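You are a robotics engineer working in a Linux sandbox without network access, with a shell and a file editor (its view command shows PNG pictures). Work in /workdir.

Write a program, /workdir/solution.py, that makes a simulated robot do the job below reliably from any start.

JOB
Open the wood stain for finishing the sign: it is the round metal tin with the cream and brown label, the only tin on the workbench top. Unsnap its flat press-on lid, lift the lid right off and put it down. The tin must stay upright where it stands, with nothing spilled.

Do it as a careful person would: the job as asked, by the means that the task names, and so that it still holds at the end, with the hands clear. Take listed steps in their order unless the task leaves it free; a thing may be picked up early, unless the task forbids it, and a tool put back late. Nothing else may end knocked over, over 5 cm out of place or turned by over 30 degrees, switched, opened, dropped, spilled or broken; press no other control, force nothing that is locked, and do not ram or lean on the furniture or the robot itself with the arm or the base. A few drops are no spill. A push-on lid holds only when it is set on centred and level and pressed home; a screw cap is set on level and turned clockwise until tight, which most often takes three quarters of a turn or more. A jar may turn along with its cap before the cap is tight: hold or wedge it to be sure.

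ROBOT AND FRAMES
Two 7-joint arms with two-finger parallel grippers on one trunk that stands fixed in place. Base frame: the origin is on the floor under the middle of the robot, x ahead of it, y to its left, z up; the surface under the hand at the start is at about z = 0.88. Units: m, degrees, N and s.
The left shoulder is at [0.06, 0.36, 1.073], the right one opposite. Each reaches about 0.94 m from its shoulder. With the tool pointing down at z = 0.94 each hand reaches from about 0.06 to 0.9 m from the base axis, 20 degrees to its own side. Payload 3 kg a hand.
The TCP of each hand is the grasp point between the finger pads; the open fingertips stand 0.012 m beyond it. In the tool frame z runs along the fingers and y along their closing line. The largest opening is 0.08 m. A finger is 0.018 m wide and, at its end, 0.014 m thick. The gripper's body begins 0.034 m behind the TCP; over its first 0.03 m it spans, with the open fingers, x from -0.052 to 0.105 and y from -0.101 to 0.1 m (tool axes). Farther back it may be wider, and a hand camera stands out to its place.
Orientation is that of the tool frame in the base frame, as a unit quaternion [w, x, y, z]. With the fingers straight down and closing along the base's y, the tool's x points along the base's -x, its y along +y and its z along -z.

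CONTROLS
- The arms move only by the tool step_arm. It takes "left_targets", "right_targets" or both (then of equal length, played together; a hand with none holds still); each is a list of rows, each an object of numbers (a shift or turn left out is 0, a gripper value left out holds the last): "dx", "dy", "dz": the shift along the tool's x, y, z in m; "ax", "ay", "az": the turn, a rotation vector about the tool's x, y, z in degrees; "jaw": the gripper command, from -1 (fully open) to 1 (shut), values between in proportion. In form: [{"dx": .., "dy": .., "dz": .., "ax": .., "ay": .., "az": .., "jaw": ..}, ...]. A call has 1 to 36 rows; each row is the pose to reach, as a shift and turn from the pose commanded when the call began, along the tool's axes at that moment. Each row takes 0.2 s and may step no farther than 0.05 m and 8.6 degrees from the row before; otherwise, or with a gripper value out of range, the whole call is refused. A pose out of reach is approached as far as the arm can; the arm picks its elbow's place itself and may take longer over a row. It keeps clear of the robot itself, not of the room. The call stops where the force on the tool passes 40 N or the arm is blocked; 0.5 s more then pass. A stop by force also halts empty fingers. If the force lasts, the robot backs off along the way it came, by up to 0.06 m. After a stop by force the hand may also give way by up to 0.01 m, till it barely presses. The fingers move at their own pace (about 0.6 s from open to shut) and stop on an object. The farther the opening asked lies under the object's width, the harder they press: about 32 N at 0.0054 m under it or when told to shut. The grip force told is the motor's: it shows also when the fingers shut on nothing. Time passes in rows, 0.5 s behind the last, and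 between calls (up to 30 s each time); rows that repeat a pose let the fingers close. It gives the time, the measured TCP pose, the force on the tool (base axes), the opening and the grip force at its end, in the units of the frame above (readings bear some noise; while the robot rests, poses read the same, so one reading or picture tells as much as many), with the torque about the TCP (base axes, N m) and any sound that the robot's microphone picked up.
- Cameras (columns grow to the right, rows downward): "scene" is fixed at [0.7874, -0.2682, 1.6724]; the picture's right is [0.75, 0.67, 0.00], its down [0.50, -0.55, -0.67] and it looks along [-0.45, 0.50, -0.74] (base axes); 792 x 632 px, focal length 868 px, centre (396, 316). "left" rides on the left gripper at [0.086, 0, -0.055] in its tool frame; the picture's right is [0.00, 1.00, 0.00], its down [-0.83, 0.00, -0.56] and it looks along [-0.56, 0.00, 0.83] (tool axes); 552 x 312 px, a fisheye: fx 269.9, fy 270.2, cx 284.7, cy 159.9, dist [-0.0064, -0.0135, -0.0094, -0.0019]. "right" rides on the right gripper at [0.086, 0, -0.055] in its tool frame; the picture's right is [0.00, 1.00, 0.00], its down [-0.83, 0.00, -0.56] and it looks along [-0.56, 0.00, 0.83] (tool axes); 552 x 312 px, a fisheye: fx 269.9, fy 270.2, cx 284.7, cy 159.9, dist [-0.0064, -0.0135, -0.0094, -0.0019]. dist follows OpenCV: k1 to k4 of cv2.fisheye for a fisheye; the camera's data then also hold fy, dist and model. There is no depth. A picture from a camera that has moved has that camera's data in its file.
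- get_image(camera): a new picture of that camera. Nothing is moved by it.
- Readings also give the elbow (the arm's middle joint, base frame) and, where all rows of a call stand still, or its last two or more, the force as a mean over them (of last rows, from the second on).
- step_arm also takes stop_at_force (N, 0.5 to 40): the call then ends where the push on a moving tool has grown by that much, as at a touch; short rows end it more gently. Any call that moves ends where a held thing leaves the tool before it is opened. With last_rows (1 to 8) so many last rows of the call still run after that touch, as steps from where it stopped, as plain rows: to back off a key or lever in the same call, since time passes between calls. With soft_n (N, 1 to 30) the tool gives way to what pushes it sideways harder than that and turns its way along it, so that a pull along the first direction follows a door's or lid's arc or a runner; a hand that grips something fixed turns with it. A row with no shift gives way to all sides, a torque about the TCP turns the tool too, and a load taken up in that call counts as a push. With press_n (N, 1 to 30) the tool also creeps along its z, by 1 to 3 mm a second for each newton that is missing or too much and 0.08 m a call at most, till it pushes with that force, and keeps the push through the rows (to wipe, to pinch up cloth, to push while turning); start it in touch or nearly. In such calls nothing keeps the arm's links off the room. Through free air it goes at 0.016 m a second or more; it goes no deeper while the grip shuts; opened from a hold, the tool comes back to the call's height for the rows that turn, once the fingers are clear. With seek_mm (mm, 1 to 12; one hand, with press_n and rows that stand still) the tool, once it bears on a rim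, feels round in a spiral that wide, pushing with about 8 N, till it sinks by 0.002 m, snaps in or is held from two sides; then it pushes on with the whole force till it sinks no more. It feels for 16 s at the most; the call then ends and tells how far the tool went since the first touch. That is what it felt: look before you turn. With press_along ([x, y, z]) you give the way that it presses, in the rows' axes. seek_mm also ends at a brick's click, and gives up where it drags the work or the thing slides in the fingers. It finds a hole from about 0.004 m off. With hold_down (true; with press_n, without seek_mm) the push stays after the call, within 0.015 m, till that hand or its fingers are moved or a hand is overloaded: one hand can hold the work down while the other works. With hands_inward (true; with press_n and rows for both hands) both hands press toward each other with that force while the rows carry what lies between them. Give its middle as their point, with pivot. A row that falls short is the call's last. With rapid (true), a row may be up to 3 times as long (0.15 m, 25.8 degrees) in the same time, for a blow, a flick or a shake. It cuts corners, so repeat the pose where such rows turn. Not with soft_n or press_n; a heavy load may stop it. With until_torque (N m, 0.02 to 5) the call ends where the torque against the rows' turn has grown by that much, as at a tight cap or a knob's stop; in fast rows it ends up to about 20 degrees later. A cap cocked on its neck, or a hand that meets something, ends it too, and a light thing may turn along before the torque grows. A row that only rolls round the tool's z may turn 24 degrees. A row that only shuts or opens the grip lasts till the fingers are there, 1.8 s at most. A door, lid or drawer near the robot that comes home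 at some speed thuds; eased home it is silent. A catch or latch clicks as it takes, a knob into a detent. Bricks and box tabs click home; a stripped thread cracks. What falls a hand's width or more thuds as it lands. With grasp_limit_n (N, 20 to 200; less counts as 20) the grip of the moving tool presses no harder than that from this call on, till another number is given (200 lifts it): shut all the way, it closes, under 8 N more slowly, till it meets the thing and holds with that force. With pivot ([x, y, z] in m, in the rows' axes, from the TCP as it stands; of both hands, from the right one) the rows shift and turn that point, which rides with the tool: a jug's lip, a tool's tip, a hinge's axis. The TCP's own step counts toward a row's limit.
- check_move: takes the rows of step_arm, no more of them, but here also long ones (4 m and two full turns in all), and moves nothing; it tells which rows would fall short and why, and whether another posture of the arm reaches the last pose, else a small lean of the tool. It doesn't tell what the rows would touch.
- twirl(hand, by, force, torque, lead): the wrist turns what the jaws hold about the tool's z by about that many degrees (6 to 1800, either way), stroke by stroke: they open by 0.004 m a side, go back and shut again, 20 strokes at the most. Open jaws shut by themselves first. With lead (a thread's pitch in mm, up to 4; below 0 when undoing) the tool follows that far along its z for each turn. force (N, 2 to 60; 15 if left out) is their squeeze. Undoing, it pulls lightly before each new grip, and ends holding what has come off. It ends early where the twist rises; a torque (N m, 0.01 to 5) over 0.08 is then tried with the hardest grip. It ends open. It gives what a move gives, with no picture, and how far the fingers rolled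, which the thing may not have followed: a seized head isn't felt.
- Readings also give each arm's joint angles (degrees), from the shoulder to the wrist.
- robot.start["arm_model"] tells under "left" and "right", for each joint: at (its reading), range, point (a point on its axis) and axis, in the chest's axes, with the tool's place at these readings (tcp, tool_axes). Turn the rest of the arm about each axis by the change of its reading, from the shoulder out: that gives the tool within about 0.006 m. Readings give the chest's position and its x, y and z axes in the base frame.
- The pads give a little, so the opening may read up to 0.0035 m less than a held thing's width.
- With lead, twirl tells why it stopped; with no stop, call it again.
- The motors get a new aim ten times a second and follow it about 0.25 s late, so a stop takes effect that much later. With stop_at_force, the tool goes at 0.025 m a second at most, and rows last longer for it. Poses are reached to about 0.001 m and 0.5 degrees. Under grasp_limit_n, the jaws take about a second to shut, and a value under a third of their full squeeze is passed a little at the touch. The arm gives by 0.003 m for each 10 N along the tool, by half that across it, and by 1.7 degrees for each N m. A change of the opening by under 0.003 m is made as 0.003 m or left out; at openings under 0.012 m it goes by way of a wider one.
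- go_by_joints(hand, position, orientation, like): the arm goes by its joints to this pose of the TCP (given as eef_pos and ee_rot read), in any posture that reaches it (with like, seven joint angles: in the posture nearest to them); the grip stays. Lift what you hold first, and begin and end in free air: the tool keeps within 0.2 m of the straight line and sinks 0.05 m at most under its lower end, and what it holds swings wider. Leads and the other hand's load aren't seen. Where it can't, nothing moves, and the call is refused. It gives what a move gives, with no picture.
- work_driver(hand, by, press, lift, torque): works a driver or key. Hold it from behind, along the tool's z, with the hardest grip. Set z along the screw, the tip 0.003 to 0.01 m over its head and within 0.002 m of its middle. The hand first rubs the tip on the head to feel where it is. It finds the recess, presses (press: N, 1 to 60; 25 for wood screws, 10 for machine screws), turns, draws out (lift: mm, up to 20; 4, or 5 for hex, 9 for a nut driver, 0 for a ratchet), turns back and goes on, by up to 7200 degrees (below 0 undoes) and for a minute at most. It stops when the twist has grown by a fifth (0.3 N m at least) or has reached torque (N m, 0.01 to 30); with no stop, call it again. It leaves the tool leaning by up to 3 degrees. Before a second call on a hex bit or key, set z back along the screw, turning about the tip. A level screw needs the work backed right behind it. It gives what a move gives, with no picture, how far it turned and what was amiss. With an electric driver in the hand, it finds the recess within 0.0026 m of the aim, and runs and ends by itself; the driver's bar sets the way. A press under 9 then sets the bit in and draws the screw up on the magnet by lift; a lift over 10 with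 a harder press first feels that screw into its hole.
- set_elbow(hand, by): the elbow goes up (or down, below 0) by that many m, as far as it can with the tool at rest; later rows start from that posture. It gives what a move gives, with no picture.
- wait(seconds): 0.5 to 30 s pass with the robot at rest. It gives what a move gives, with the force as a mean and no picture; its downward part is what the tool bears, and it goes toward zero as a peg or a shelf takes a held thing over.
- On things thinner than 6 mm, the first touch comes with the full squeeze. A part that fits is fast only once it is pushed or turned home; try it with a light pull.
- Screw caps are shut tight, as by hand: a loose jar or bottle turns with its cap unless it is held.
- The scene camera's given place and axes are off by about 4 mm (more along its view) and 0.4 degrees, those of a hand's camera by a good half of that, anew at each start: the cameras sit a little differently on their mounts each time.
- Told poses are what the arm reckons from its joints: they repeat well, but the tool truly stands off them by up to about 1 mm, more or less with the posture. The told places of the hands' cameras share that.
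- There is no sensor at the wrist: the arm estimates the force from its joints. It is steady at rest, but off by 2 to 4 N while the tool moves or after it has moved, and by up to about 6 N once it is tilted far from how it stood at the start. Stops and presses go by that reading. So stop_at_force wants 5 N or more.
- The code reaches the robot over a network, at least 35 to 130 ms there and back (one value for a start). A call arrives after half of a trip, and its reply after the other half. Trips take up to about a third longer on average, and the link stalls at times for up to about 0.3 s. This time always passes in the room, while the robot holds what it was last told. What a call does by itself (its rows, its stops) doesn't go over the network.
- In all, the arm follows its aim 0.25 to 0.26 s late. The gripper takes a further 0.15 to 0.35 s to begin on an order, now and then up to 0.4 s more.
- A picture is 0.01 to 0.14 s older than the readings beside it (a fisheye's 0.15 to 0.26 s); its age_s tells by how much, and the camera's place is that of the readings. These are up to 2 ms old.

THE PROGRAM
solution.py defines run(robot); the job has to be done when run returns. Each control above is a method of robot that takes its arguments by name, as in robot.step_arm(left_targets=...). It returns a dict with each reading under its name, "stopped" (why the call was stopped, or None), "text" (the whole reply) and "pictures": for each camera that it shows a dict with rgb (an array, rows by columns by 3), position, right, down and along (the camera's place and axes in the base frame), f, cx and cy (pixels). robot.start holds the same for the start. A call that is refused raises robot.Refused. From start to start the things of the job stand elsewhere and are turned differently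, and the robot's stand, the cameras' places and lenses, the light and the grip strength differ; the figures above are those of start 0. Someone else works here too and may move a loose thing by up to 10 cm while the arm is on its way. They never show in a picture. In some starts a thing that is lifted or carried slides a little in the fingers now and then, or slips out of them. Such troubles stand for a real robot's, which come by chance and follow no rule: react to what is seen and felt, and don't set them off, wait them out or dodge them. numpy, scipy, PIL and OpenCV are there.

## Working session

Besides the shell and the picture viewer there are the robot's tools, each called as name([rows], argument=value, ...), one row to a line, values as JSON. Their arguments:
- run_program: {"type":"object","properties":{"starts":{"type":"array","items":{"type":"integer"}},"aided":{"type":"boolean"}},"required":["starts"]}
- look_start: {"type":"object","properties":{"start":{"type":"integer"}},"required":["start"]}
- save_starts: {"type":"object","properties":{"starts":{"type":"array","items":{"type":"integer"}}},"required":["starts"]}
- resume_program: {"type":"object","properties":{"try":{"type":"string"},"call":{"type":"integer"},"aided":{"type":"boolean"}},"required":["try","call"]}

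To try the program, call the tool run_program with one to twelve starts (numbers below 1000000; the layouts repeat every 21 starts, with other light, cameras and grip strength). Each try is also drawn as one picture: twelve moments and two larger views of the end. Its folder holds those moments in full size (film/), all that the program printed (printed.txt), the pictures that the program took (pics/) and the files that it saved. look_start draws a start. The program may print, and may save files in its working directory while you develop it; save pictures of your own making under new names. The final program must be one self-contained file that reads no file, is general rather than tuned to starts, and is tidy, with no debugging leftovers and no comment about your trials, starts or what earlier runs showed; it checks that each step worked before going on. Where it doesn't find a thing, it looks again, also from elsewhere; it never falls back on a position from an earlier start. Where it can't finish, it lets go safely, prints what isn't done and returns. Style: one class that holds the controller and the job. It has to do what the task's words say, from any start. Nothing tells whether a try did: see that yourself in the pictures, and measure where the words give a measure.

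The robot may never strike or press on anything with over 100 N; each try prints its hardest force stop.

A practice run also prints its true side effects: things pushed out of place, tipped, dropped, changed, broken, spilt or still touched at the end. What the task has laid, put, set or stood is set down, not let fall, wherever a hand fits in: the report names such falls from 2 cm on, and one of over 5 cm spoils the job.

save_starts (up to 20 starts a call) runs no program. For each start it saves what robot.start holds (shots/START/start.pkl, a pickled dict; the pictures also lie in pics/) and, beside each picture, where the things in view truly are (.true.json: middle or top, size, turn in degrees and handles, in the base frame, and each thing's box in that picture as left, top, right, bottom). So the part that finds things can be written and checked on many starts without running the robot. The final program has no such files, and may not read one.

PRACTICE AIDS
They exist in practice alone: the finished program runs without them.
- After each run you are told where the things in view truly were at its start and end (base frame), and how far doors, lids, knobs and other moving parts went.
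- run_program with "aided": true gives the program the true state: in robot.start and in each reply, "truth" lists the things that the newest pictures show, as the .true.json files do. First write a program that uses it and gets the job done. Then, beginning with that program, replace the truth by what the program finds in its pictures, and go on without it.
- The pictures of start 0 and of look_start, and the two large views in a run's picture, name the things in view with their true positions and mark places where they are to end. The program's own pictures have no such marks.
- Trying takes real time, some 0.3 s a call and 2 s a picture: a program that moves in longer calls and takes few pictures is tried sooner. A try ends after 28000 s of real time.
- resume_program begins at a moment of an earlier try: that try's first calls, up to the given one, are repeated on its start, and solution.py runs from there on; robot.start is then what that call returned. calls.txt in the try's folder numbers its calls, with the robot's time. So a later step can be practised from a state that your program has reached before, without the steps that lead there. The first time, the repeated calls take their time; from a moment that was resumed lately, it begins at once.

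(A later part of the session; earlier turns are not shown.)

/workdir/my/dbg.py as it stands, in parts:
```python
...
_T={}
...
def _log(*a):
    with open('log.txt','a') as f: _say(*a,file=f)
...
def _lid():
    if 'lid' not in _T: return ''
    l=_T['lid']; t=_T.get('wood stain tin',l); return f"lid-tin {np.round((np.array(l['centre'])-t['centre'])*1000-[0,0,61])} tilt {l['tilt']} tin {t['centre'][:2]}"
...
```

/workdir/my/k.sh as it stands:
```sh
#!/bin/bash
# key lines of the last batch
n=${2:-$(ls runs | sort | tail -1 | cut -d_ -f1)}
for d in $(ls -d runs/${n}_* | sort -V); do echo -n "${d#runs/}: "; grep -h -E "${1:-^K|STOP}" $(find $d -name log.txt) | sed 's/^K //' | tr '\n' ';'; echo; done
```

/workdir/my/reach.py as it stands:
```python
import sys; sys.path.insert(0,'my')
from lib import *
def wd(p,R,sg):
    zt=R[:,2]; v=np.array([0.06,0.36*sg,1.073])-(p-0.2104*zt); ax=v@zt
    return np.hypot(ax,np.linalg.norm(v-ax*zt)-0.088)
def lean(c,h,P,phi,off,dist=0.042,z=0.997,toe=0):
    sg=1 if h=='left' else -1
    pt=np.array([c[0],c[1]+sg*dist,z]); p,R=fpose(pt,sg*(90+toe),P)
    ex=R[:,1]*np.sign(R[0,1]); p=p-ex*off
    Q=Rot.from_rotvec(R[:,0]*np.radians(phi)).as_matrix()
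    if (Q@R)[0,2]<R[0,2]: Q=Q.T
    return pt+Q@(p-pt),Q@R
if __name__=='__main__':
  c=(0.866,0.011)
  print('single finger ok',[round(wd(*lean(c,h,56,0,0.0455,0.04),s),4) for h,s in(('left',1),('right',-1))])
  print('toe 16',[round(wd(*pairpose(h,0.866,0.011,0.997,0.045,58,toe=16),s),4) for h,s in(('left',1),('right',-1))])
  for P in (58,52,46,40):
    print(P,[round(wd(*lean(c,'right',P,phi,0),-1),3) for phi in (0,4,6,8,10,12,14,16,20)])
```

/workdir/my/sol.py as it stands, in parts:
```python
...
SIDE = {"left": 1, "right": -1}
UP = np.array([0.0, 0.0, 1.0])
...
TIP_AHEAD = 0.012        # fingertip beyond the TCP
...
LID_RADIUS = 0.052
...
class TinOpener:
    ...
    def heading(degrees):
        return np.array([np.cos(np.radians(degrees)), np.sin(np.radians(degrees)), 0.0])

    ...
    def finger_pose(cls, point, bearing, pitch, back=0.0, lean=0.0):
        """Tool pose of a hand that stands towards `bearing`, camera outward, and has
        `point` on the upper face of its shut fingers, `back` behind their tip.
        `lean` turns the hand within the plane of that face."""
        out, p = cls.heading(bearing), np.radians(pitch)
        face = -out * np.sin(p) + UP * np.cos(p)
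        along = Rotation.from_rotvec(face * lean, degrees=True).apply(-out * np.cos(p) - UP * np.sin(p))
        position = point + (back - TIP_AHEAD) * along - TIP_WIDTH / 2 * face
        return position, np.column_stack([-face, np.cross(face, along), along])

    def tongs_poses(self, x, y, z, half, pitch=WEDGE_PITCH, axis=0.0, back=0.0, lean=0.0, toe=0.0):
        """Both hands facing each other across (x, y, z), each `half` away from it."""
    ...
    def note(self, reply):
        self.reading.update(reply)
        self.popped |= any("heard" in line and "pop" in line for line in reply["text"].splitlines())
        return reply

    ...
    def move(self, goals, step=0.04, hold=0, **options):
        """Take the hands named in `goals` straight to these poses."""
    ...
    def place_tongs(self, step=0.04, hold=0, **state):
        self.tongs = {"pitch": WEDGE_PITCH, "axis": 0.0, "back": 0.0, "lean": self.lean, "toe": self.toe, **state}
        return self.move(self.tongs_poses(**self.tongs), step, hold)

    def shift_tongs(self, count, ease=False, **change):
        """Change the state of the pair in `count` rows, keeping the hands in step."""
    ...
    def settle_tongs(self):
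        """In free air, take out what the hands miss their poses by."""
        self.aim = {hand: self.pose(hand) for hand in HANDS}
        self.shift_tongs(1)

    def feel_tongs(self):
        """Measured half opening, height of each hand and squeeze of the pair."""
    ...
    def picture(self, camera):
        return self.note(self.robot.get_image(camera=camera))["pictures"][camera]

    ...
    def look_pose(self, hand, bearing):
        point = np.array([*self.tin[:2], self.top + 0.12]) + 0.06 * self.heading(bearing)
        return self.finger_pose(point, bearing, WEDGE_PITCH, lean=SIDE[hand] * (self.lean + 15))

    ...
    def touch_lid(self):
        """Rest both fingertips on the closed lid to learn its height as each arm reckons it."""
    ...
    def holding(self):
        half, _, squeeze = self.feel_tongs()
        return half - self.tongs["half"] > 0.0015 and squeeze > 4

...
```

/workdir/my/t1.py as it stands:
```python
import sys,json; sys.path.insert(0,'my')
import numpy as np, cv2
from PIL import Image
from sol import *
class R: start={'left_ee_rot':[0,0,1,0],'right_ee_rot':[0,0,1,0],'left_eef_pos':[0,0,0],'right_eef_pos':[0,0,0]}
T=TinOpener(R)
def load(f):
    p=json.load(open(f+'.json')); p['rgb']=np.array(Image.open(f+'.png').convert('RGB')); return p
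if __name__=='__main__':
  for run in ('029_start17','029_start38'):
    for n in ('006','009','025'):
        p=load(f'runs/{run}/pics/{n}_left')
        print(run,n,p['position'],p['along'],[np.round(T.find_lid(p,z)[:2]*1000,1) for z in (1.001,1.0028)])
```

```bash
cd /workdir && my/k.sh; for s in 0 9 10; do echo == $s; tail -n +8 runs/032_start$s/log.txt; done
```

```text
032_start0: touch True top 1002.2 dz 0.2;par 11.5 0.003 0.007;STOP stopped in row 2 (left hand): the force on the tool passed its limit at 40 N (th;pop False o 18 lid-tin [0. 0. 0.] tilt 0 tin [0.544, 0.049];
032_start2: touch True top 1001.9 dz -0.4;par 11.5 0.008 0.007;pop True o 12 lid-tin [ 0.  1. 11.] tilt 2 tin [0.528, 0.079];up True lid-tin [-15.   1.  66.] tilt 9 tin [0.528, 0.079];
032_start4: touch True top 1002.1 dz 0.4;par 11.5 0.003 0.007;pop True o 16 lid-tin [-1.  0. 14.] tilt 8 tin [0.602, -0.029];up True lid-tin [-16.   0.  66.] tilt 10 tin [0.601, -0.029];
032_start9: touch True top 1002.3 dz -0.3;par 11.5 0.003 0.007;pop False o 18 lid-tin [0. 0. 0.] tilt 0 tin [0.586, 0.084];
032_start10: touch True top 1002.3 dz -0.1;par 11.5 0.003 0.007;pop True o 12 lid-tin [-1. -1.  6.] tilt 7 tin [0.603, -0.078];up True lid-tin [-10.  -1.  64.] tilt 10 tin [0.603, -0.078];
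032_start51: touch True top 1002.3 dz -0.0;par 11.5 0.003 0.007;pop True o 10 lid-tin [ 0.  0. 11.] tilt 2 tin [0.587, 0.084];up True lid-tin [-12.   2.  66.] tilt 4 tin [0.586, 0.084];
== 0
  cmd h58.0 z-3.5 | h58.5 z[-4. -3.] H0 
  cmd h50.5 z-3.5 | h52.5 z[-3.4 -2.8] H5 
  cmd h50.5 z-7.0 | h52.3 z[-3.8 -3.1] H5 
  cmd h47.0 z-6.0 | h52.1 z[-3.8 -3.3] H12 
  cmd h46.0 z-5.0 | h52.1 z[-3.6 -3.1] H15 
  cmd h44.0 z-5.0 | h51.7 z[-3.5 -2.9] H19 
  cmd h42.0 z-5.0 | h51.8 z[-3.3 -3.1] H21 
  cmd h40.0 z-5.0 | h51.6 z[-3.3 -3.4] H25 
  cmd h38.0 z-5.0 | h51.6 z[-3.2 -3.3] H29 
  cmd h36.0 z-5.0 | h51.5 z[-3.2 -3.2] H34 
STOP stopped in row 2 (left hand): the force on the tool passed its limit at 40 N (th
  cmd h34.0 z-5.0 | h53.1 z[-2.1 -2.9] H5 
K pop False o 18 lid-tin [0. 0. 0.] tilt 0 tin [0.544, 0.049]
== 9
  cmd h58.0 z-3.5 | h57.8 z[-3.8 -3.6] H-0 
  cmd h50.5 z-3.5 | h52.5 z[-3.4 -3.1] H5 
  cmd h50.5 z-7.0 | h52.4 z[-3.5 -3.8] H4 
  cmd h47.0 z-6.0 | h51.9 z[-3.8 -3.6] H12 
  cmd h46.0 z-5.0 | h51.7 z[-3.3 -3.4] H13 
  cmd h44.0 z-5.0 | h51.6 z[-3.2 -3.2] H17 
  cmd h42.0 z-5.0 | h51.6 z[-3.2 -3.3] H20 
  cmd h40.0 z-5.0 | h51.4 z[-3.1 -3.5] H24 
  cmd h38.0 z-5.0 | h51.6 z[-2.9 -3.5] H29 
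  cmd h36.0 z-5.0 | h51.6 z[-2.8 -3.5] H32 
  cmd h34.0 z-5.0 | h51.3 z[-3.  -3.2] H37 
K pop False o 18 lid-tin [0. 0. 0.] tilt 0 tin [0.586, 0.084]
== 10
  cmd h58.0 z-3.5 | h58.3 z[-4.3 -4.3] H-0 
  cmd h50.5 z-3.5 | h52.5 z[-4.3 -4.3] H5 
  cmd h50.5 z-7.0 | h52.3 z[-5.1 -4.5] H5 
  cmd h47.0 z-6.0 | h52.2 z[-6.7 -4.3] H11 
  cmd h46.0 z-5.0 | h52.0 z[-5.8 -4.4] H13 
  cmd h44.0 z-5.0 | h51.7 z[-5.6 -4.1] H16 
  cmd h42.0 z-5.0 | h51.9 z[-5.4 -4.2] H20 
  cmd h40.0 z-5.0 | h49.0 z[-4.5 -0.8] H17 P
K pop True o 12 lid-tin [-1. -1.  6.] tilt 7 tin [0.603, -0.078]
  cmd h38.0 z-2.0 | h46.4 z[-1.   0.1] H16 P
  cmd h38.0 z50.0 | h45.7 z[48.9 51.4] H17 P
K up True lid-tin [-10.  -1.  64.] tilt 10 tin [0.603, -0.078]
```

```bash
cd /workdir && for s in 032_start2 032_start4 032_start51 030_start80 030_start59; do echo == $s; tail -n +9 runs/$s/log.txt | grep -v "  F" | cut -c3-48 | paste - - ; done
```

```text
== 032_start2
cmd h50.5 z-3.5 | h52.5 z[-3.9 -3. ] H6 	cmd h50.5 z-7.0 | h52.6 z[-4.2 -3.1] H6 
cmd h47.0 z-6.0 | h52.3 z[-4.4 -3.4] H12 	cmd h46.0 z-5.0 | h52.1 z[-4.3 -3.5] H14 
cmd h44.0 z-5.0 | h51.9 z[-4.1 -3.5] H18 	cmd h42.0 z-5.0 | h51.7 z[-3.9 -3.3] H24 
cmd h40.0 z-5.0 | h47.2 z[-1.9 -0.9] H17 P	pop True o 12 lid-tin [ 0.  1. 11.] tilt 2 tin
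cmd h38.0 z-2.0 | h46.2 z[-0.6  0.2] H18 P	cmd h38.0 z50.0 | h44.6 z[50.6 50.7] H18 P
up True lid-tin [-15.   1.  66.] tilt 9 tin [0	
== 032_start4
cmd h50.5 z-3.5 | h53.1 z[-3.9 -2.6] H7 	cmd h50.5 z-7.0 | h53.1 z[-3.9 -4.3] H7 
cmd h47.0 z-6.0 | h52.7 z[-4.3 -4.5] H12 	cmd h46.0 z-5.0 | h52.6 z[-4.3 -4.3] H16 
cmd h44.0 z-5.0 | h52.3 z[-3.2 -4.1] H18 	cmd h42.0 z-5.0 | h52.3 z[-3.2 -4.2] H21 
cmd h40.0 z-5.0 | h52.0 z[-3.4 -4.4] H25 	cmd h38.0 z-5.0 | h51.9 z[-3.2 -4.2] H28 
cmd h36.0 z-5.0 | h46.8 z[-1.  -0.5] H17 P	pop True o 16 lid-tin [-1.  0. 14.] tilt 8 tin
cmd h38.0 z-2.0 | h45.7 z[0.2 0.7] H16 P	cmd h38.0 z50.0 | h45.0 z[49.7 50.6] H16 P
up True lid-tin [-16.   0.  66.] tilt 10 tin [	
== 032_start51
cmd h50.5 z-3.5 | h52.7 z[-4.3 -2.2] H5 	cmd h50.5 z-7.0 | h52.6 z[-4.3 -3.7] H5 
cmd h47.0 z-6.0 | h52.1 z[-4.4 -3.5] H11 	cmd h46.0 z-5.0 | h52.0 z[-4.4 -3.1] H14 
cmd h44.0 z-5.0 | h52.0 z[-4.3 -2.9] H17 	cmd h42.0 z-5.0 | h47.9 z[-1.6 -1.6] H13 P
pop True o 10 lid-tin [ 0.  0. 11.] tilt 2 tin	cmd h38.0 z-2.0 | h46.1 z[-0.6  0.3] H19 P
cmd h38.0 z50.0 | h44.8 z[50.4 50.1] H15 P	up True lid-tin [-12.   2.  66.] tilt 4 tin [0
== 030_start80
cmd h50.5 z-2.7 | h52.8 z[-2.6 -2.5] H6 	cmd h50.5 z-5.0 | h53.0 z[-4.3 -4.7] H6 
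cmd h50.5 z-7.0 | h53.2 z[-4.4 -5.1] H7 	cmd h47.0 z-6.0 | h52.7 z[-4.3 -4.5] H12 
cmd h46.0 z-5.0 | h52.6 z[-4.2 -4.5] H13 	cmd h44.0 z-5.0 | h52.5 z[-4.2 -4.5] H15 
cmd h42.0 z-5.0 | h52.4 z[-4.2 -4.5] H19 	cmd h40.0 z-5.0 | h52.5 z[-4.2 -4.5] H20 
cmd h38.0 z-5.0 | h52.4 z[-4.2 -4.4] H24 	cmd h36.0 z-5.0 | h52.3 z[-4.3 -4.5] H26 
cmd h34.0 z-5.0 | h45.1 z[0.5 0.5] H20 P	pop True o 18 lid-tin [ 3. -3. 17.] tilt 5 tin
cmd h38.0 z-2.0 | h45.3 z[0.7 1.1] H14 P	cmd h38.0 z50.0 | h45.1 z[49.4 51. ] H11 P
up True lid-tin [-12.  -2.  67.] tilt 6 tin [0	
== 030_start59
cmd h50.5 z-2.7 | h53.4 z[-2.5 -2.2] H5 	cmd h50.5 z-5.0 | h53.3 z[-2.7 -2.3] H5 
cmd h50.5 z-7.0 | h53.2 z[-2.8 -2.3] H5 	cmd h47.0 z-6.0 | h53.1 z[-3.5 -2.3] H9 
cmd h46.0 z-5.0 | h52.9 z[-3.5 -2.1] H11 	cmd h44.0 z-5.0 | h52.7 z[-3.5 -2. ] H14 
cmd h42.0 z-5.0 | h52.4 z[-3.2 -2.3] H16 	cmd h40.0 z-5.0 | h52.1 z[-3.1 -2.3] H19 
cmd h38.0 z-5.0 | h51.9 z[-2.7 -2.2] H21 	cmd h36.0 z-5.0 | h51.4 z[-2.5 -2. ] H24 
cmd h34.0 z-5.0 | h50.8 z[-2.6 -2. ] H25 	pop False o 18 lid-tin [0. 0. 0.] tilt 0 tin [
```

```bash
cd /workdir && cat > my/f4.py <<'E'

def run(robot):
    s=TinOpener(robot); s.note(robot.start)
    lean=11; ahead=-0.001; deep=0.009
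    s.lean=lean; s.tin=np.array(_T['lid']['centre']); s.tin[2]=s.top
    s.move({'left':s.look_pose('left',90),'right':s.look_pose('right',-90)})
    s.touch_lid(); top=s.top
    s.place_tongs(x=s.tin[0]+ahead,y=s.tin[1],z=top+0.02,half=0.068)
    s.shift_tongs(4,z=top-0.003,half=0.058); s.settle_tongs()
    s.shift_tongs(6,half=0.0505)
    s.shift_tongs(3,z=top-0.007)
    s.shift_tongs(2,z=top-0.008,half=0.047)
    for o in np.arange(0.007,0.025,0.002):
        went=s.shift_tongs(1,z=top-deep,half=LID_RADIUS-o)
        if not went or s.popped or s.feel_tongs()[2]>28: break
    if not s.popped:
        _log('K wiggle')
        for a in (5,-5,0):
            s.shift_tongs(4,axis=a)
            if s.popped: break
    s.picture('left'); _log('K pop',s.popped,'o %.0f'%(o*1000),_lid())
    if not s.popped: return
    s.shift_tongs(2,z=top-0.002,half=LID_RADIUS-0.014)
    s.shift_tongs(10,ease=True,z=top+0.05,x=s.tongs['x']-0.014)
    s.picture('left'); _log('K up',s.holding(),_lid())
E
cat my/sol.py my/dbg.py my/f4.py > solution.py
cat > my/l.sh <<'E'
#!/bin/bash
n=$(ls runs | sort | tail -1 | cut -d_ -f1)
for s in "$@"; do echo == $s; tail -n +${FROM:-8} runs/${n}_start$s/log.txt | grep "  cmd" | sed 's/  cmd //; s/ | /|/; s/  */ /g' | tr '\n' ';'; echo; done
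E
chmod +x my/l.sh
```

```text
(no output)
```

run_program(starts=[0,9,38,59,101,122], aided=true)

```text
start 0: the program ran to its end; ended at 27 s after 21 calls; force stops 0; side effects: stain tin/cap is still touched; picture: runs/033_start0/film.png
truly, at the start (base frame, m): wood stain tin middle [0.541, 0.048, 0.938], turned -9.0 degrees; lid middle [0.541, 0.048, 0.999], turned -9.0 degrees; pencil middle [0.57, -0.15, 0.884], turned -78.0 degrees; index card middle [0.63, -0.39, 0.881], turned -86.0 degrees; double-sided sign middle [0.683, 0.401, 0.886], turned -88.0 degrees; rubber stamp middle [0.77, -0.39, 0.919], turned -90.0 degrees; paint brush middle [0.72, 0.039, 0.888], turned -95.0 degrees
truly, at the end (base frame, m): wood stain tin middle [0.539, 0.048, 0.938], turned -6.0 degrees; lid middle [0.525, 0.049, 1.065], turned -5.0 degrees; pencil middle [0.57, -0.15, 0.884], turned -78.0 degrees; paint brush middle [0.72, 0.039, 0.888], turned -95.0 degrees; stirring rod middle [0.8, 0.039, 0.883], turned -85.0 degrees; double-sided sign middle [0.683, 0.401, 0.886], turned -88.0 degrees; index card middle [0.63, -0.39, 0.881], turned -86.0 degrees; paper cup middle [0.95, -0.021, 0.936], turned 0.0 degrees

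start 9: the program ran to its end; ended at 28 s after 22 calls; force stops 0; side effects: none; picture: runs/033_start9/film.png
truly, at the start (base frame, m): wood stain tin middle [0.586, 0.084, 0.938], turned 123.0 degrees; lid middle [0.586, 0.084, 0.999], turned 123.0 degrees; paint brush middle [0.72, -0.077, 0.888], turned -95.0 degrees; pencil middle [0.57, -0.25, 0.884], turned -78.0 degrees; stirring rod middle [0.8, -0.077, 0.883], turned -85.0 degrees; vice jaw middle [0.485, 0.57, 0.95], slid to -0.0 (shut 0.0, open 0.08); paper cup middle [0.95, -0.137, 0.936], turned 0.0 degrees; double-sided sign middle [0.683, 0.285, 0.886], turned -88.0 degrees; vice screw bar middle [0.41, 0.57, 0.926], turned to -0.0 degrees (shut 0.0, open 200.0)
truly, at the end (base frame, m): wood stain tin middle [0.585, 0.084, 0.938], turned 123.0 degrees; lid middle [0.578, 0.095, 0.999], turned 132.0 degrees; paint brush middle [0.72, -0.077, 0.888], turned -95.0 degrees; double-sided sign middle [0.683, 0.285, 0.886], turned -88.0 degrees; stirring rod middle [0.8, -0.077, 0.883], turned -85.0 degrees; glue bottle middle [0.98, 0.07, 0.967], turned -90.0 degrees; paper cup middle [0.95, -0.137, 0.936], turned 0.0 degrees
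truly, parts that move: vice jaw slides from 0 (shut) to 80 (open) mm: -0 at the start, -0 to -0 on the way, -0 at the end; vice screw bar turns from 0 (shut) to 200 (open) degrees: -0 at the start, -0 to -0 on the way, -0 at the end

start 38: the program ran to its end; ended at 28 s after 20 calls; force stops 0; side effects: stain tin/cap is still touched; picture: runs/033_start38/film.png
truly, at the start (base frame, m): wood stain tin middle [0.866, 0.011, 0.938], turned -45.0 degrees; index card middle [0.559, -0.332, 0.881], turned -131.0 degrees; lid middle [0.866, 0.011, 0.999], turned -45.0 degrees; pencil middle [0.686, -0.12, 0.884], turned -123.0 degrees; rubber stamp middle [0.658, -0.431, 0.919], turned -135.0 degrees; paint brush middle [0.803, -0.152, 0.888], turned -140.0 degrees
truly, at the end (base frame, m): wood stain tin middle [0.87, 0.014, 0.938], turned -42.0 degrees; lid middle [0.855, 0.011, 1.061], turned -35.0 degrees; paint brush middle [0.803, -0.152, 0.888], turned -140.0 degrees; stirring rod middle [0.859, -0.209, 0.883], turned -130.0 degrees; pencil middle [0.686, -0.12, 0.884], turned -123.0 degrees; double-sided sign middle [1.032, 0.13, 0.886], turned -133.0 degrees; paper cup middle [0.923, -0.357, 0.936], turned -45.0 degrees; glue bottle middle [1.202, -0.184, 0.967], turned -135.0 degrees; index card middle [0.559, -0.332, 0.881], turned -131.0 degrees
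truly, parts that move: left workbench drawer slides from 0 (shut) to 385 (open) mm: 0 at the start, 0 to 0 on the way, 0 at the end; right workbench drawer slides from 0 (shut) to 385 (open) mm: 0 at the start, 0 to 0 on the way, 0 at the end

start 59: the program ran to its end; ended at 33 s after 25 calls; force stops 0; side effects: stain tin is still touched; stain tin/cap is still touched; picture: runs/033_start59/film.png
truly, at the start (base frame, m): wood stain tin middle [0.866, 0.011, 0.938], turned -45.0 degrees; index card middle [0.559, -0.332, 0.881], turned -131.0 degrees; rubber stamp middle [0.658, -0.431, 0.919], turned -135.0 degrees; pencil middle [0.686, -0.12, 0.884], turned -123.0 degrees; paint brush middle [0.803, -0.152, 0.888], turned -140.0 degrees; steel parts dish middle [0.438, -0.495, 0.901], turned -45.0 degrees; stirring rod middle [0.859, -0.209, 0.883], turned -130.0 degrees; lid middle [0.866, 0.011, 0.999], turned -45.0 degrees
truly, at the end (base frame, m): wood stain tin middle [0.897, 0.009, 0.938], turned -47.0 degrees; lid middle [0.897, 0.009, 0.999], turned -47.0 degrees; paint brush middle [0.803, -0.152, 0.888], turned -140.0 degrees; stirring rod middle [0.859, -0.209, 0.883], turned -130.0 degrees; double-sided sign middle [1.032, 0.13, 0.886], turned -133.0 degrees; pencil middle [0.686, -0.12, 0.884], turned -123.0 degrees; paper cup middle [0.923, -0.357, 0.936], turned -45.0 degrees; glue bottle middle [1.202, -0.184, 0.967], turned -135.0 degrees; index card middle [0.559, -0.332, 0.881], turned -131.0 degrees; rubber stamp middle [0.658, -0.431, 0.919], turned -135.0 degrees
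truly, parts that move: left workbench drawer slides from 0 (shut) to 385 (open) mm: 0 at the start, 0 to 0 on the way, 0 at the end; right workbench drawer slides from 0 (shut) to 385 (open) mm: 0 at the start, 0 to 0 on the way, 0 at the end

start 101: the program ran to its end; ended at 29 s after 22 calls; force stops 0; side effects: stain tin/cap is still touched; picture: runs/033_start101/film.png
truly, at the start (base frame, m): wood stain tin middle [0.866, 0.011, 0.938], turned -45.0 degrees; pencil middle [0.686, -0.12, 0.884], turned -123.0 degrees; index card middle [0.559, -0.332, 0.881], turned -131.0 degrees; paint brush middle [0.803, -0.152, 0.888], turned -140.0 degrees; rubber stamp middle [0.658, -0.431, 0.919], turned -135.0 degrees; lid middle [0.866, 0.011, 0.999], turned -45.0 degrees; stirring rod middle [0.859, -0.209, 0.883], turned -130.0 degrees; right workbench drawer middle [0.663, -0.28, 0.759], slid to 0.0 (shut 0.0, open 0.385); steel parts dish middle [0.438, -0.495, 0.901], turned -45.0 degrees
truly, at the end (base frame, m): wood stain tin middle [0.871, 0.011, 0.938], turned -49.0 degrees; lid middle [0.862, 0.011, 1.062], turned -60.0 degrees; paint brush middle [0.803, -0.152, 0.888], turned -140.0 degrees; stirring rod middle [0.859, -0.209, 0.883], turned -130.0 degrees; pencil middle [0.686, -0.12, 0.884], turned -123.0 degrees; double-sided sign middle [1.032, 0.13, 0.886], turned -133.0 degrees; paper cup middle [0.923, -0.357, 0.936], turned -45.0 degrees; glue bottle middle [1.202, -0.184, 0.967], turned -135.0 degrees; right workbench drawer middle [0.663, -0.28, 0.759], slid to 0.0 (shut 0.0, open 0.385); index card middle [0.559, -0.332, 0.881], turned -131.0 degrees
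truly, parts that move: right workbench drawer slides from 0 (shut) to 385 (open) mm: 0 at the start, 0 to 0 on the way, 0 at the end; left workbench drawer slides from 0 (shut) to 385 (open) mm: 0 at the start, 0 to 0 on the way, 0 at the end

start 122: the program ran to its end; ended at 28 s after 21 calls; force stops 0; side effects: stain tin/cap is still touched; picture: runs/033_start122/film.png
truly, at the start (base frame, m): wood stain tin middle [0.866, 0.011, 0.938], turned -45.0 degrees; index card middle [0.559, -0.332, 0.881], turned -131.0 degrees; pencil middle [0.686, -0.12, 0.884], turned -123.0 degrees; rubber stamp middle [0.658, -0.431, 0.919], turned -135.0 degrees; paint brush middle [0.803, -0.152, 0.888], turned -140.0 degrees; stirring rod middle [0.859, -0.208, 0.883], turned -130.0 degrees; lid middle [0.866, 0.011, 0.999], turned -45.0 degrees; right workbench drawer middle [0.663, -0.28, 0.759], slid to 0.0 (shut 0.0, open 0.385); paper cup middle [0.923, -0.357, 0.936], turned -45.0 degrees; steel parts dish middle [0.439, -0.495, 0.901], turned -45.0 degrees; funnel middle [0.856, -0.53, 0.942], turned -45.0 degrees
truly, at the end (base frame, m): wood stain tin middle [0.87, 0.014, 0.938], turned -41.0 degrees; lid middle [0.854, 0.013, 1.066], turned -34.0 degrees; paint brush middle [0.803, -0.152, 0.888], turned -140.0 degrees; stirring rod middle [0.859, -0.208, 0.883], turned -130.0 degrees; pencil middle [0.686, -0.12, 0.884], turned -123.0 degrees; double-sided sign middle [1.032, 0.13, 0.886], turned -133.0 degrees; paper cup middle [0.923, -0.357, 0.936], turned -45.0 degrees; glue bottle middle [1.202, -0.183, 0.967], turned -135.0 degrees; index card middle [0.559, -0.332, 0.881], turned -131.0 degrees
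truly, parts that move: right workbench drawer slides from 0 (shut) to 385 (open) mm: 0 at the start, 0 to 0 on the way, 0 at the end; left workbench drawer slides from 0 (shut) to 385 (open) mm: 0 at the start, 0 to 0 on the way, 0 at the end
```

```bash
cd /workdir && my/k.sh; my/l.sh 0 9 38 59 101 122
```

```text
033_start0: touch True top 1001.9 dz 0.1;wiggle;pop True o 13 lid-tin [ 0.  0. 11.] tilt 1 tin [0.54, 0.049];up True lid-tin [-14.   1.  66.] tilt 4 tin [0.539, 0.048];
033_start9: touch True top 1002.2 dz -0.2;wiggle;pop True o 15 lid-tin [-2.  3.  5.] tilt 11 tin [0.587, 0.084];up False lid-tin [-7. 11.  0.] tilt 0 tin [0.585, 0.084];
033_start38: touch True top 1002.1 dz -0.4;pop True o 13 lid-tin [-1. -2.  7.] tilt 3 tin [0.87, 0.012];up True lid-tin [-15.  -3.  62.] tilt 1 tin [0.87, 0.014];
033_start59: touch True top 1002.9 dz 0.2;wiggle;pop False o 23 lid-tin [0. 0. 0.] tilt 0 tin [0.897, 0.009];
033_start101: touch True top 1002.5 dz 0.2;pop True o 17 lid-tin [6. 1. 9.] tilt 7 tin [0.871, 0.011];up True lid-tin [-9.  0. 63.] tilt 14 tin [0.871, 0.011];
033_start122: touch True top 1002.9 dz 0.2;pop True o 15 lid-tin [-2. -3. 10.] tilt 5 tin [0.871, 0.013];up True lid-tin [-16.  -1.  67.] tilt 5 tin [0.87, 0.014];
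== 0
h50.5 z-3.0|h52.2 z[-2.7 -2.9] H6 ;h50.5 z-7.0|h52.2 z[-2.9 -3.8] H6 ;h47.0 z-8.0|h52.0 z[-3.4 -4. ] H12 ;h45.0 z-9.0|h51.7 z[-3.4 -3.7] H17 ;h43.0 z-9.0|h51.6 z[-4.5 -3.7] H22 ;h41.0 z-9.0|h51.6 z[-4.4 -3.4] H25 ;h39.0 z-9.0|h51.6 z[-4.5 -3.4] H29 ;h39.0 z-9.0|h47.3 z[-1.3 -1.4] H18 P;h38.0 z-2.0|h45.1 z[0.6 0.4] H17 P;h38.0 z50.0|h44.9 z[51. 49.8] H16 P;
== 9
h50.5 z-3.0|h52.4 z[-3.1 -2.7] H3 ;h50.5 z-7.0|h52.3 z[-3.4 -3.4] H4 ;h47.0 z-8.0|h52.0 z[-3.7 -3.5] H10 ;h45.0 z-9.0|h51.7 z[-3.7 -3.3] H14 ;h43.0 z-9.0|h51.7 z[-3.7 -4.2] H18 ;h41.0 z-9.0|h51.5 z[-3.4 -4.4] H22 ;h39.0 z-9.0|h51.5 z[-3.4 -4.5] H26 ;h37.0 z-9.0|h51.4 z[-3.3 -4.4] H31 ;h37.0 z-9.0|h48.9 z[-1.9 -3.1] H25 P;h38.0 z-2.0|h44.2 z[0.8 1.2] H13 P;h38.0 z50.0|h38.2 z[50. 50.2] H-0 P;
== 38
h50.5 z-3.0|h53.2 z[-2.8 -2.4] H5 ;h50.5 z-7.0|h53.3 z[-4.8 -5.1] H5 ;h47.0 z-8.0|h53.3 z[-5. -5.1] H11 ;h45.0 z-9.0|h53.1 z[-5. -5.] H14 ;h43.0 z-9.0|h53.0 z[-4.7 -4.9] H17 ;h41.0 z-9.0|h53.0 z[-4.7 -5.1] H21 ;h39.0 z-9.0|h49.3 z[-0.9 -4.6] H17 P;h38.0 z-2.0|h48.7 z[ 0.4 -2.7] H18 P;h38.0 z50.0|h48.2 z[51.3 50.7] H17 P;
== 59
h50.5 z-3.0|h52.1 z[-2.8 -3.2] H3 ;h50.5 z-7.0|h52.3 z[-4.8 -5.1] H3 ;h47.0 z-8.0|h52.1 z[-4.6 -4.9] H8 ;h45.0 z-9.0|h52.2 z[-4.6 -4.6] H12 ;h43.0 z-9.0|h52.0 z[-4.5 -4.8] H15 ;h41.0 z-9.0|h47.1 z[-5.5 -5.6] H9 ;h39.0 z-9.0|h46.9 z[-5.6 -5.6] H13 ;h37.0 z-9.0|h46.8 z[-5.5 -5.6] H16 ;h35.0 z-9.0|h46.6 z[-5.4 -5.6] H19 ;h33.0 z-9.0|h46.2 z[-5.3 -5.6] H21 ;h31.0 z-9.0|h45.6 z[-5.2 -5.5] H24 ;h29.0 z-9.0|h45.4 z[-5.3 -5.3] H27 ;h29.0 z-9.0|h44.6 z[-5.2 -5.3] H23 ;h29.0 z-9.0|h44.8 z[-5.3 -5.2] H24 ;h29.0 z-9.0|h44.7 z[-5.3 -5.1] H24 ;
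== 101
h50.5 z-3.0|h53.2 z[-2.9 -3.6] H5 ;h50.5 z-7.0|h53.3 z[-4.5 -4.8] H5 ;h47.0 z-8.0|h53.3 z[-4.5 -4.8] H11 ;h45.0 z-9.0|h53.2 z[-4.5 -4.8] H14 ;h43.0 z-9.0|h53.1 z[-4.4 -4.6] H18 ;h41.0 z-9.0|h52.9 z[-4.5 -4.6] H21 ;h39.0 z-9.0|h52.6 z[-4.2 -4.6] H24 ;h37.0 z-9.0|h52.6 z[-4.3 -4.5] H26 ;h35.0 z-9.0|h48.8 z[-3. -0.9] H22 P;h38.0 z-2.0|h47.2 z[-0.5 -0.6] H16 P;h38.0 z50.0|h46.4 z[51.2 50.7] H13 P;
== 122
h50.5 z-3.0|h52.5 z[-2. -3.] H5 ;h50.5 z-7.0|h52.6 z[-4.8 -4.8] H5 ;h47.0 z-8.0|h52.6 z[-4.4 -4.8] H11 ;h45.0 z-9.0|h52.5 z[-4.4 -4.7] H14 ;h43.0 z-9.0|h52.3 z[-4.2 -4.6] H17 ;h41.0 z-9.0|h52.3 z[-4.2 -4.6] H20 ;h39.0 z-9.0|h52.0 z[-4.1 -4.5] H22 ;h37.0 z-9.0|h47.4 z[ 0.7 -4.2] H18 P;h38.0 z-2.0|h44.2 z[2. 0.2] H12 P;h38.0 z50.0|h44.0 z[51.3 49.2] H11 P;
```

```bash
cd /workdir && cp my/sol_v1.py my/sol.py && python3 - <<'E'
s=open('my/sol.py').read()
old=s[s.index("        `lean` turns the hand within"):s.index("        position = point + (back - TIP_AHEAD)")]
new='''        `lean` tips the hand sideways, about the level line that it stands on."""
        out, p = cls.heading(bearing), np.radians(pitch)
        up = Rotation.from_rotvec(out * -lean, degrees=True).apply(UP)
        face, along = -out * np.sin(p) + up * np.cos(p), -out * np.cos(p) - up * np.sin(p)
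'''
s=s.replace(old,new)
open('my/sol.py','w').write(s)
E
cat > my/t2.py <<'E'
import sys; sys.path.insert(0,'my')
from t1 import *
from reach import wd
for P in (64,58,52,46):
    print(P,[float(round(max(wd(*p,SIDE[h]) for h,p in T.tongs_poses(0.866,0.011,1.0,0.04,pitch=P,lean=l).items()),3)) for l in (0,8,10,12,14,16)])
E
python3 my/t2.py
```

```text
64 [0.758, 0.732, 0.726, 0.72, 0.714, 0.708]
58 [0.751, 0.727, 0.722, 0.716, 0.71, 0.705]
52 [0.745, 0.723, 0.718, 0.713, 0.708, 0.703]
46 [0.74, 0.72, 0.716, 0.711, 0.706, 0.702]
```

```bash
cd /workdir && sed -i 's/lean=11; ahead=-0.001/lean=14; ahead=0.0/; s/s.lean=lean; s.tin=/s.lean=lean+4; s.tin=/; s/    s.touch_lid(); top=s.top/    s.lean=lean; s.touch_lid(); top=s.top/' my/f4.py && cat my/sol.py my/dbg.py my/f4.py > solution.py
```

```text
(no output)
```

run_program(starts=[9,17,38,59,80,101], aided=true)

```text
start 9: the program ran to its end; ended at 28 s after 21 calls; force stops 0; side effects: stain tin is still touched; stain tin/cap is still touched; picture: runs/034_start9/film.png
truly, at the start (base frame, m): wood stain tin middle [0.586, 0.084, 0.938], turned 123.0 degrees; lid middle [0.586, 0.084, 0.999], turned 123.0 degrees; paint brush middle [0.72, -0.077, 0.888], turned -95.0 degrees; pencil middle [0.57, -0.25, 0.884], turned -78.0 degrees; stirring rod middle [0.8, -0.077, 0.883], turned -85.0 degrees; vice jaw middle [0.485, 0.57, 0.95], slid to -0.0 (shut 0.0, open 0.08); paper cup middle [0.95, -0.137, 0.936], turned 0.0 degrees; double-sided sign middle [0.683, 0.285, 0.886], turned -88.0 degrees; vice screw bar middle [0.41, 0.57, 0.926], turned to -0.0 degrees (shut 0.0, open 200.0)
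truly, at the end (base frame, m): wood stain tin middle [0.585, 0.084, 0.938], turned 123.0 degrees; lid middle [0.585, 0.084, 0.999], turned 123.0 degrees; paint brush middle [0.72, -0.077, 0.888], turned -95.0 degrees; double-sided sign middle [0.683, 0.285, 0.886], turned -88.0 degrees; stirring rod middle [0.8, -0.077, 0.883], turned -85.0 degrees; pencil middle [0.57, -0.25, 0.884], turned -78.0 degrees; glue bottle middle [0.98, 0.07, 0.967], turned -90.0 degrees; paper cup middle [0.95, -0.137, 0.936], turned 0.0 degrees; oil can middle [0.98, 0.28, 0.973], turned -80.0 degrees; vice jaw middle [0.485, 0.57, 0.95], slid to -0.0 (shut 0.0, open 0.08)
truly, parts that move: vice jaw slides from 0 (shut) to 80 (open) mm: -0 at the start, -0 to -0 on the way, -0 at the end; vice screw bar turns from 0 (shut) to 200 (open) degrees: -0 at the start, -0 to -0 on the way, -0 at the end

start 17: the program ran to its end; ended at 32 s after 23 calls; force stops 0; side effects: stain tin/cap is still touched; picture: runs/034_start17/film.png
truly, at the start (base frame, m): wood stain tin middle [0.866, 0.011, 0.938], turned -45.0 degrees; index card middle [0.559, -0.332, 0.881], turned -131.0 degrees; rubber stamp middle [0.658, -0.431, 0.919], turned -135.0 degrees; pencil middle [0.686, -0.12, 0.884], turned -123.0 degrees; steel parts dish middle [0.439, -0.495, 0.901], turned -45.0 degrees; paint brush middle [0.803, -0.152, 0.888], turned -140.0 degrees; lid middle [0.866, 0.011, 0.999], turned -45.0 degrees; right workbench drawer middle [0.663, -0.28, 0.759], slid to 0.0 (shut 0.0, open 0.385)
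truly, at the end (base frame, m): wood stain tin middle [0.865, 0.011, 0.938], turned -45.0 degrees; lid middle [0.84, 0.013, 1.063], turned -39.0 degrees; paint brush middle [0.803, -0.152, 0.888], turned -140.0 degrees; stirring rod middle [0.859, -0.208, 0.883], turned -130.0 degrees; pencil middle [0.686, -0.12, 0.884], turned -123.0 degrees; double-sided sign middle [1.032, 0.13, 0.886], turned -133.0 degrees; paper cup middle [0.923, -0.357, 0.936], turned -45.0 degrees; glue bottle middle [1.202, -0.183, 0.967], turned -135.0 degrees; index card middle [0.559, -0.332, 0.881], turned -131.0 degrees
truly, parts that move: right workbench drawer slides from 0 (shut) to 385 (open) mm: 0 at the start, 0 to 0 on the way, 0 at the end; left workbench drawer slides from 0 (shut) to 385 (open) mm: 0 at the start, 0 to 0 on the way, 0 at the end

start 38: the program ran to its end; ended at 33 s after 23 calls; force stops 0; side effects: stain tin/cap is still touched; picture: runs/034_start38/film.png
truly, at the start (base frame, m): wood stain tin middle [0.866, 0.011, 0.938], turned -45.0 degrees; index card middle [0.559, -0.332, 0.881], turned -131.0 degrees; lid middle [0.866, 0.011, 0.999], turned -45.0 degrees; pencil middle [0.686, -0.12, 0.884], turned -123.0 degrees; rubber stamp middle [0.658, -0.431, 0.919], turned -135.0 degrees; paint brush middle [0.803, -0.152, 0.888], turned -140.0 degrees
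truly, at the end (base frame, m): wood stain tin middle [0.865, 0.011, 0.938], turned -42.0 degrees; lid middle [0.855, 0.011, 1.063], turned -44.0 degrees; paint brush middle [0.803, -0.152, 0.888], turned -140.0 degrees; stirring rod middle [0.859, -0.209, 0.883], turned -130.0 degrees; pencil middle [0.686, -0.12, 0.884], turned -123.0 degrees; double-sided sign middle [1.032, 0.13, 0.886], turned -133.0 degrees; paper cup middle [0.923, -0.357, 0.936], turned -45.0 degrees; glue bottle middle [1.202, -0.184, 0.967], turned -135.0 degrees; index card middle [0.559, -0.332, 0.881], turned -131.0 degrees
truly, parts that move: left workbench drawer slides from 0 (shut) to 385 (open) mm: 0 at the start, 0 to 0 on the way, 0 at the end; right workbench drawer slides from 0 (shut) to 385 (open) mm: 0 at the start, 0 to 0 on the way, 0 at the end

start 59: the program ran to its end; ended at 33 s after 24 calls; force stops 0; side effects: stain tin/cap is still touched; picture: runs/034_start59/film.png
truly, at the start (base frame, m): wood stain tin middle [0.866, 0.011, 0.938], turned -45.0 degrees; index card middle [0.559, -0.332, 0.881], turned -131.0 degrees; rubber stamp middle [0.658, -0.431, 0.919], turned -135.0 degrees; pencil middle [0.686, -0.12, 0.884], turned -123.0 degrees; paint brush middle [0.803, -0.152, 0.888], turned -140.0 degrees; steel parts dish middle [0.438, -0.495, 0.901], turned -45.0 degrees; stirring rod middle [0.859, -0.209, 0.883], turned -130.0 degrees; lid middle [0.866, 0.011, 0.999], turned -45.0 degrees
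truly, at the end (base frame, m): wood stain tin middle [0.863, 0.01, 0.938], turned -43.0 degrees; lid middle [0.836, 0.008, 1.062], turned -31.0 degrees; paint brush middle [0.803, -0.152, 0.888], turned -140.0 degrees; stirring rod middle [0.859, -0.209, 0.883], turned -130.0 degrees; pencil middle [0.686, -0.12, 0.884], turned -123.0 degrees; double-sided sign middle [1.032, 0.13, 0.886], turned -133.0 degrees; paper cup middle [0.923, -0.357, 0.936], turned -45.0 degrees; glue bottle middle [1.202, -0.184, 0.967], turned -135.0 degrees; index card middle [0.559, -0.332, 0.881], turned -131.0 degrees
truly, parts that move: left workbench drawer slides from 0 (shut) to 385 (open) mm: 0 at the start, 0 to 0 on the way, 0 at the end; right workbench drawer slides from 0 (shut) to 385 (open) mm: 0 at the start, 0 to 0 on the way, 0 at the end

start 80: the program ran to its end; ended at 27 s after 21 calls; force stops 0; side effects: stain tin/cap is still touched; picture: runs/034_start80/film.png
truly, at the start (base frame, m): wood stain tin middle [0.866, 0.011, 0.938], turned -45.0 degrees; index card middle [0.559, -0.332, 0.881], turned -131.0 degrees; pencil middle [0.686, -0.12, 0.884], turned -123.0 degrees; lid middle [0.866, 0.011, 0.999], turned -45.0 degrees; rubber stamp middle [0.658, -0.431, 0.919], turned -135.0 degrees; paint brush middle [0.803, -0.152, 0.888], turned -140.0 degrees
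truly, at the end (base frame, m): wood stain tin middle [0.866, 0.011, 0.938], turned -45.0 degrees; lid middle [0.859, 0.011, 1.061], turned -44.0 degrees; paint brush middle [0.803, -0.152, 0.888], turned -140.0 degrees; stirring rod middle [0.859, -0.208, 0.883], turned -130.0 degrees; pencil middle [0.686, -0.12, 0.884], turned -123.0 degrees; double-sided sign middle [1.032, 0.13, 0.886], turned -133.0 degrees; paper cup middle [0.923, -0.357, 0.936], turned -45.0 degrees; glue bottle middle [1.202, -0.183, 0.967], turned -135.0 degrees; index card middle [0.559, -0.332, 0.881], turned -131.0 degrees
truly, parts that move: left workbench drawer slides from 0 (shut) to 385 (open) mm: 0 at the start, 0 to 0 on the way, 0 at the end; right workbench drawer slides from 0 (shut) to 385 (open) mm: 0 at the start, 0 to 0 on the way, 0 at the end

start 101: the program ran to its end; ended at 30 s after 22 calls; force stops 0; side effects: stain tin is still touched; stain tin/cap is still touched; picture: runs/034_start101/film.png
truly, at the start (base frame, m): wood stain tin middle [0.866, 0.011, 0.938], turned -45.0 degrees; pencil middle [0.686, -0.12, 0.884], turned -123.0 degrees; index card middle [0.559, -0.332, 0.881], turned -131.0 degrees; paint brush middle [0.803, -0.152, 0.888], turned -140.0 degrees; rubber stamp middle [0.658, -0.431, 0.919], turned -135.0 degrees; lid middle [0.866, 0.011, 0.999], turned -45.0 degrees; stirring rod middle [0.859, -0.209, 0.883], turned -130.0 degrees; right workbench drawer middle [0.663, -0.28, 0.759], slid to 0.0 (shut 0.0, open 0.385); steel parts dish middle [0.438, -0.495, 0.901], turned -45.0 degrees
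truly, at the end (base frame, m): wood stain tin middle [0.865, 0.008, 0.938], turned -48.0 degrees; lid middle [0.865, 0.008, 0.999], turned -44.0 degrees; paint brush middle [0.803, -0.152, 0.888], turned -140.0 degrees; stirring rod middle [0.859, -0.209, 0.883], turned -130.0 degrees; double-sided sign middle [1.032, 0.13, 0.886], turned -133.0 degrees; pencil middle [0.686, -0.12, 0.884], turned -123.0 degrees; paper cup middle [0.923, -0.357, 0.936], turned -45.0 degrees; glue bottle middle [1.202, -0.184, 0.967], turned -135.0 degrees; index card middle [0.559, -0.332, 0.881], turned -131.0 degrees; rubber stamp middle [0.658, -0.431, 0.919], turned -135.0 degrees
truly, parts that move: right workbench drawer slides from 0 (shut) to 385 (open) mm: 0 at the start, 0 to 0 on the way, 0 at the end; left workbench drawer slides from 0 (shut) to 385 (open) mm: 0 at the start, 0 to 0 on the way, 0 at the end
```

```bash
cd /workdir && my/k.sh; my/l.sh 9 17 38 59 80 101
```

```text
034_start9: touch True top 1002.7 dz -0.2;wiggle;pop False o 15 lid-tin [0. 0. 0.] tilt 0 tin [0.585, 0.084];
034_start17: touch True top 1002.9 dz 0.8;pop True o 19 lid-tin [-9.  3. 11.] tilt 9 tin [0.866, 0.011];up True lid-tin [-25.   2.  64.] tilt 9 tin [0.865, 0.011];
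034_start38: touch True top 1002.8 dz -0.3;wiggle;pop True o 17 lid-tin [5. 1. 8.] tilt 4 tin [0.866, 0.011];up True lid-tin [-10.   0.  64.] tilt 9 tin [0.865, 0.011];
034_start59: touch True top 1003.7 dz -0.1;wiggle;pop True o 19 lid-tin [-11.  -1.  10.] tilt 13 tin [0.865, 0.011];up True lid-tin [-27.  -2.  63.] tilt 13 tin [0.863, 0.01];
034_start80: touch True top 1003.3 dz -0.2;pop True o 15 lid-tin [8. 0. 6.] tilt 1 tin [0.866, 0.011];up True lid-tin [-7.  0. 62.] tilt 1 tin [0.866, 0.011];
034_start101: touch True top 1003.3 dz 0.2;wiggle;pop False o 17 lid-tin [0. 0. 0.] tilt 0 tin [0.865, 0.008];
== 9
h50.5 z-3.0|h51.8 z[-3.2 -2.8] H4 ;h50.5 z-7.0|h52.2 z[-4.7 -5. ] H5 ;h47.0 z-8.0|h51.9 z[-4.7 -5. ] H12 ;h45.0 z-9.0|h51.7 z[-4.8 -4.7] H15 ;h43.0 z-9.0|h51.7 z[-4.8 -4.5] H19 ;h41.0 z-9.0|h51.4 z[-4.8 -4.9] H23 ;h39.0 z-9.0|h51.5 z[-4.7 -4.5] H28 ;h37.0 z-9.0|h51.5 z[-4.7 -4.5] H32 ;h37.0 z-9.0|h51.6 z[-4.6 -4.7] H30 ;h37.0 z-9.0|h51.5 z[-4.6 -4.3] H30 ;h37.0 z-9.0|h51.5 z[-4.4 -4.7] H31 ;
== 17
h50.5 z-3.0|h52.3 z[-3.2 -2.4] H4 ;h50.5 z-7.0|h52.4 z[-5.5 -5.6] H5 ;h47.0 z-8.0|h52.2 z[-5.1 -5.2] H9 ;h45.0 z-9.0|h52.1 z[-5. -5.3] H12 ;h43.0 z-9.0|h51.9 z[-4.9 -5.4] H15 ;h41.0 z-9.0|h51.8 z[-4.8 -5.2] H17 ;h39.0 z-9.0|h51.7 z[-4.9 -5.1] H21 ;h37.0 z-9.0|h51.6 z[-4.9 -4.9] H24 ;h35.0 z-9.0|h51.4 z[-4.7 -4.9] H27 ;h33.0 z-9.0|h46.0 z[-1.9 -1.8] H21 P;h38.0 z-2.0|h44.7 z[-0.3 -0.1] H12 P;h38.0 z50.0|h44.2 z[50.1 49.5] H11 P;
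== 38
h50.5 z-3.0|h53.3 z[-2.8 -2.4] H6 ;h50.5 z-7.0|h53.3 z[-5.6 -5.3] H5 ;h47.0 z-8.0|h53.3 z[-5.5 -5.2] H10 ;h45.0 z-9.0|h53.1 z[-5.3 -5.1] H14 ;h43.0 z-9.0|h53.0 z[-5.3 -5.2] H17 ;h41.0 z-9.0|h52.7 z[-5.1 -4.7] H19 ;h39.0 z-9.0|h52.5 z[-5.1 -4.9] H22 ;h37.0 z-9.0|h52.3 z[-5.3 -4.9] H25 ;h35.0 z-9.0|h52.2 z[-5.2 -4.9] H28 ;h35.0 z-9.0|h49.1 z[-3.4 -2.4] H22 P;h38.0 z-2.0|h48.8 z[-1.4 -1.2] H19 P;h38.0 z50.0|h48.2 z[50.6 49.9] H18 P;
== 59
h50.5 z-3.0|h52.4 z[-2.8 -2.6] H2 ;h50.5 z-7.0|h52.4 z[-5.4 -5.9] H2 ;h47.0 z-8.0|h52.3 z[-4.9 -5.7] H8 ;h45.0 z-9.0|h52.1 z[-5. -5.4] H12 ;h43.0 z-9.0|h51.9 z[-4.8 -5.3] H14 ;h41.0 z-9.0|h51.7 z[-4.6 -5.4] H17 ;h39.0 z-9.0|h51.5 z[-4.6 -5.1] H20 ;h37.0 z-9.0|h51.5 z[-4.6 -5.1] H24 ;h35.0 z-9.0|h51.6 z[-4.6 -5.3] H27 ;h33.0 z-9.0|h51.5 z[-4.6 -5.4] H31 ;h33.0 z-9.0|h45.9 z[-1.7 -1.4] H20 P;h38.0 z-2.0|h44.8 z[ 0.2 -0.6] H9 P;h38.0 z50.0|h44.1 z[49.7 50.6] H10 P;
== 80
h50.5 z-3.0|h52.8 z[-2.7 -2.4] H4 ;h50.5 z-7.0|h52.7 z[-5.2 -5.4] H5 ;h47.0 z-8.0|h52.7 z[-5.1 -5.4] H11 ;h45.0 z-9.0|h52.4 z[-5. -5.] H14 ;h43.0 z-9.0|h52.2 z[-5. -4.9] H17 ;h41.0 z-9.0|h52.2 z[-5. -5.1] H20 ;h39.0 z-9.0|h52.0 z[-4.7 -5.1] H22 ;h37.0 z-9.0|h50.8 z[-4.4 -4.2] H24 P;h38.0 z-2.0|h49.1 z[-1.6 -0.8] H19 P;h38.0 z50.0|h48.8 z[50.5 51. ] H18 P;
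== 101
h50.5 z-3.0|h52.9 z[-3.2 -1.7] H7 ;h50.5 z-7.0|h52.8 z[-5.2 -1.8] H6 ;h47.0 z-8.0|h52.8 z[-5.3 -1.9] H12 ;h45.0 z-9.0|h52.7 z[-5.1 -1.8] H15 ;h43.0 z-9.0|h52.5 z[-4.8 -1.7] H17 ;h41.0 z-9.0|h52.1 z[-4.7 -1.5] H20 ;h39.0 z-9.0|h52.0 z[-4.5 -1.5] H23 ;h37.0 z-9.0|h51.9 z[-4.4 -1.2] H26 ;h35.0 z-9.0|h51.5 z[-4.4 -1.1] H28 ;h35.0 z-9.0|h49.9 z[-4.5 0.8] H26 ;h35.0 z-9.0|h49.2 z[-4.5 2. ] H23 ;h35.0 z-9.0|h48.9 z[-4.4 2.5] H23 ;
```

```bash
cd /workdir && tail -12 runs/034_start59/calls.txt | cut -c1-260; grep -h "h49.5 z-5.0" runs/027*/log.txt runs/028*/log.txt | cut -c20-; grep -rh -i "heard" runs/*/printed.txt | sed 's/.*\(heard[^]]*\).*/\1/' | sort | uniq -c | sort -rn | head; grep -rh -i -E "short|reach" runs/*/printed.txt | cut -c1-300 | sort | uniq | head -5
```

```text
13 20.7 s step_arm
14 21.7 s step_arm
15 22.8 s step_arm
16 23.8 s step_arm
17 24.8 s step_arm
18 25.9 s step_arm
19 26.9 s step_arm
20 28.3 s step_arm
21 28.5 s get_image
22 29.7 s step_arm
23 32.6 s step_arm
24 32.7 s get_image
 h51.1 z[-4.2 -3.9] H4 
 h52.1 z[-4.  -3.9] H7 
 h51.6 z[-3.9 -4.1] H6 
 h52.4 z[-3.6 -3.8] H6 
 h52.3 z[-4.1 -4.2] H5 
 h51.9 z[-3.8 -4.1] H5 
 h52.7 z[-4.  -3.9] H7 
 h51.6 z[-3.9 -3.7] H4 
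 h51.5 z[-3.9 -3.7] H5 
 h52.4 z[-3.8 -3.8] H7 
     12 heard: pop'
52 0 left hand would fall short: row 1 (row 1: the arm is stretched; short by 0.034 m and 1.0 degrees; no clear posture reaches the last pose from here; it does with the tool turned by [0.0, -24.0, 18.0] degrees about the base axes) / right hand would fall short: row 1 (row 1: the arm is stretched; 
52 10 every row is in reach
52 12 every row is in reach
52 14 every row is in reach
52 4 left hand would fall short: row 1 (row 1: the arm is stretched; short by 0.019 m and 1.0 degrees; no clear posture reaches the last pose from here; it does with the tool turned by [2.0, -24.0, 18.0] degrees about the base axes) / right hand would fall short: row 1 (row 1: the arm is stretched; grep: runs/027*/log.txt: No such file or directory
```

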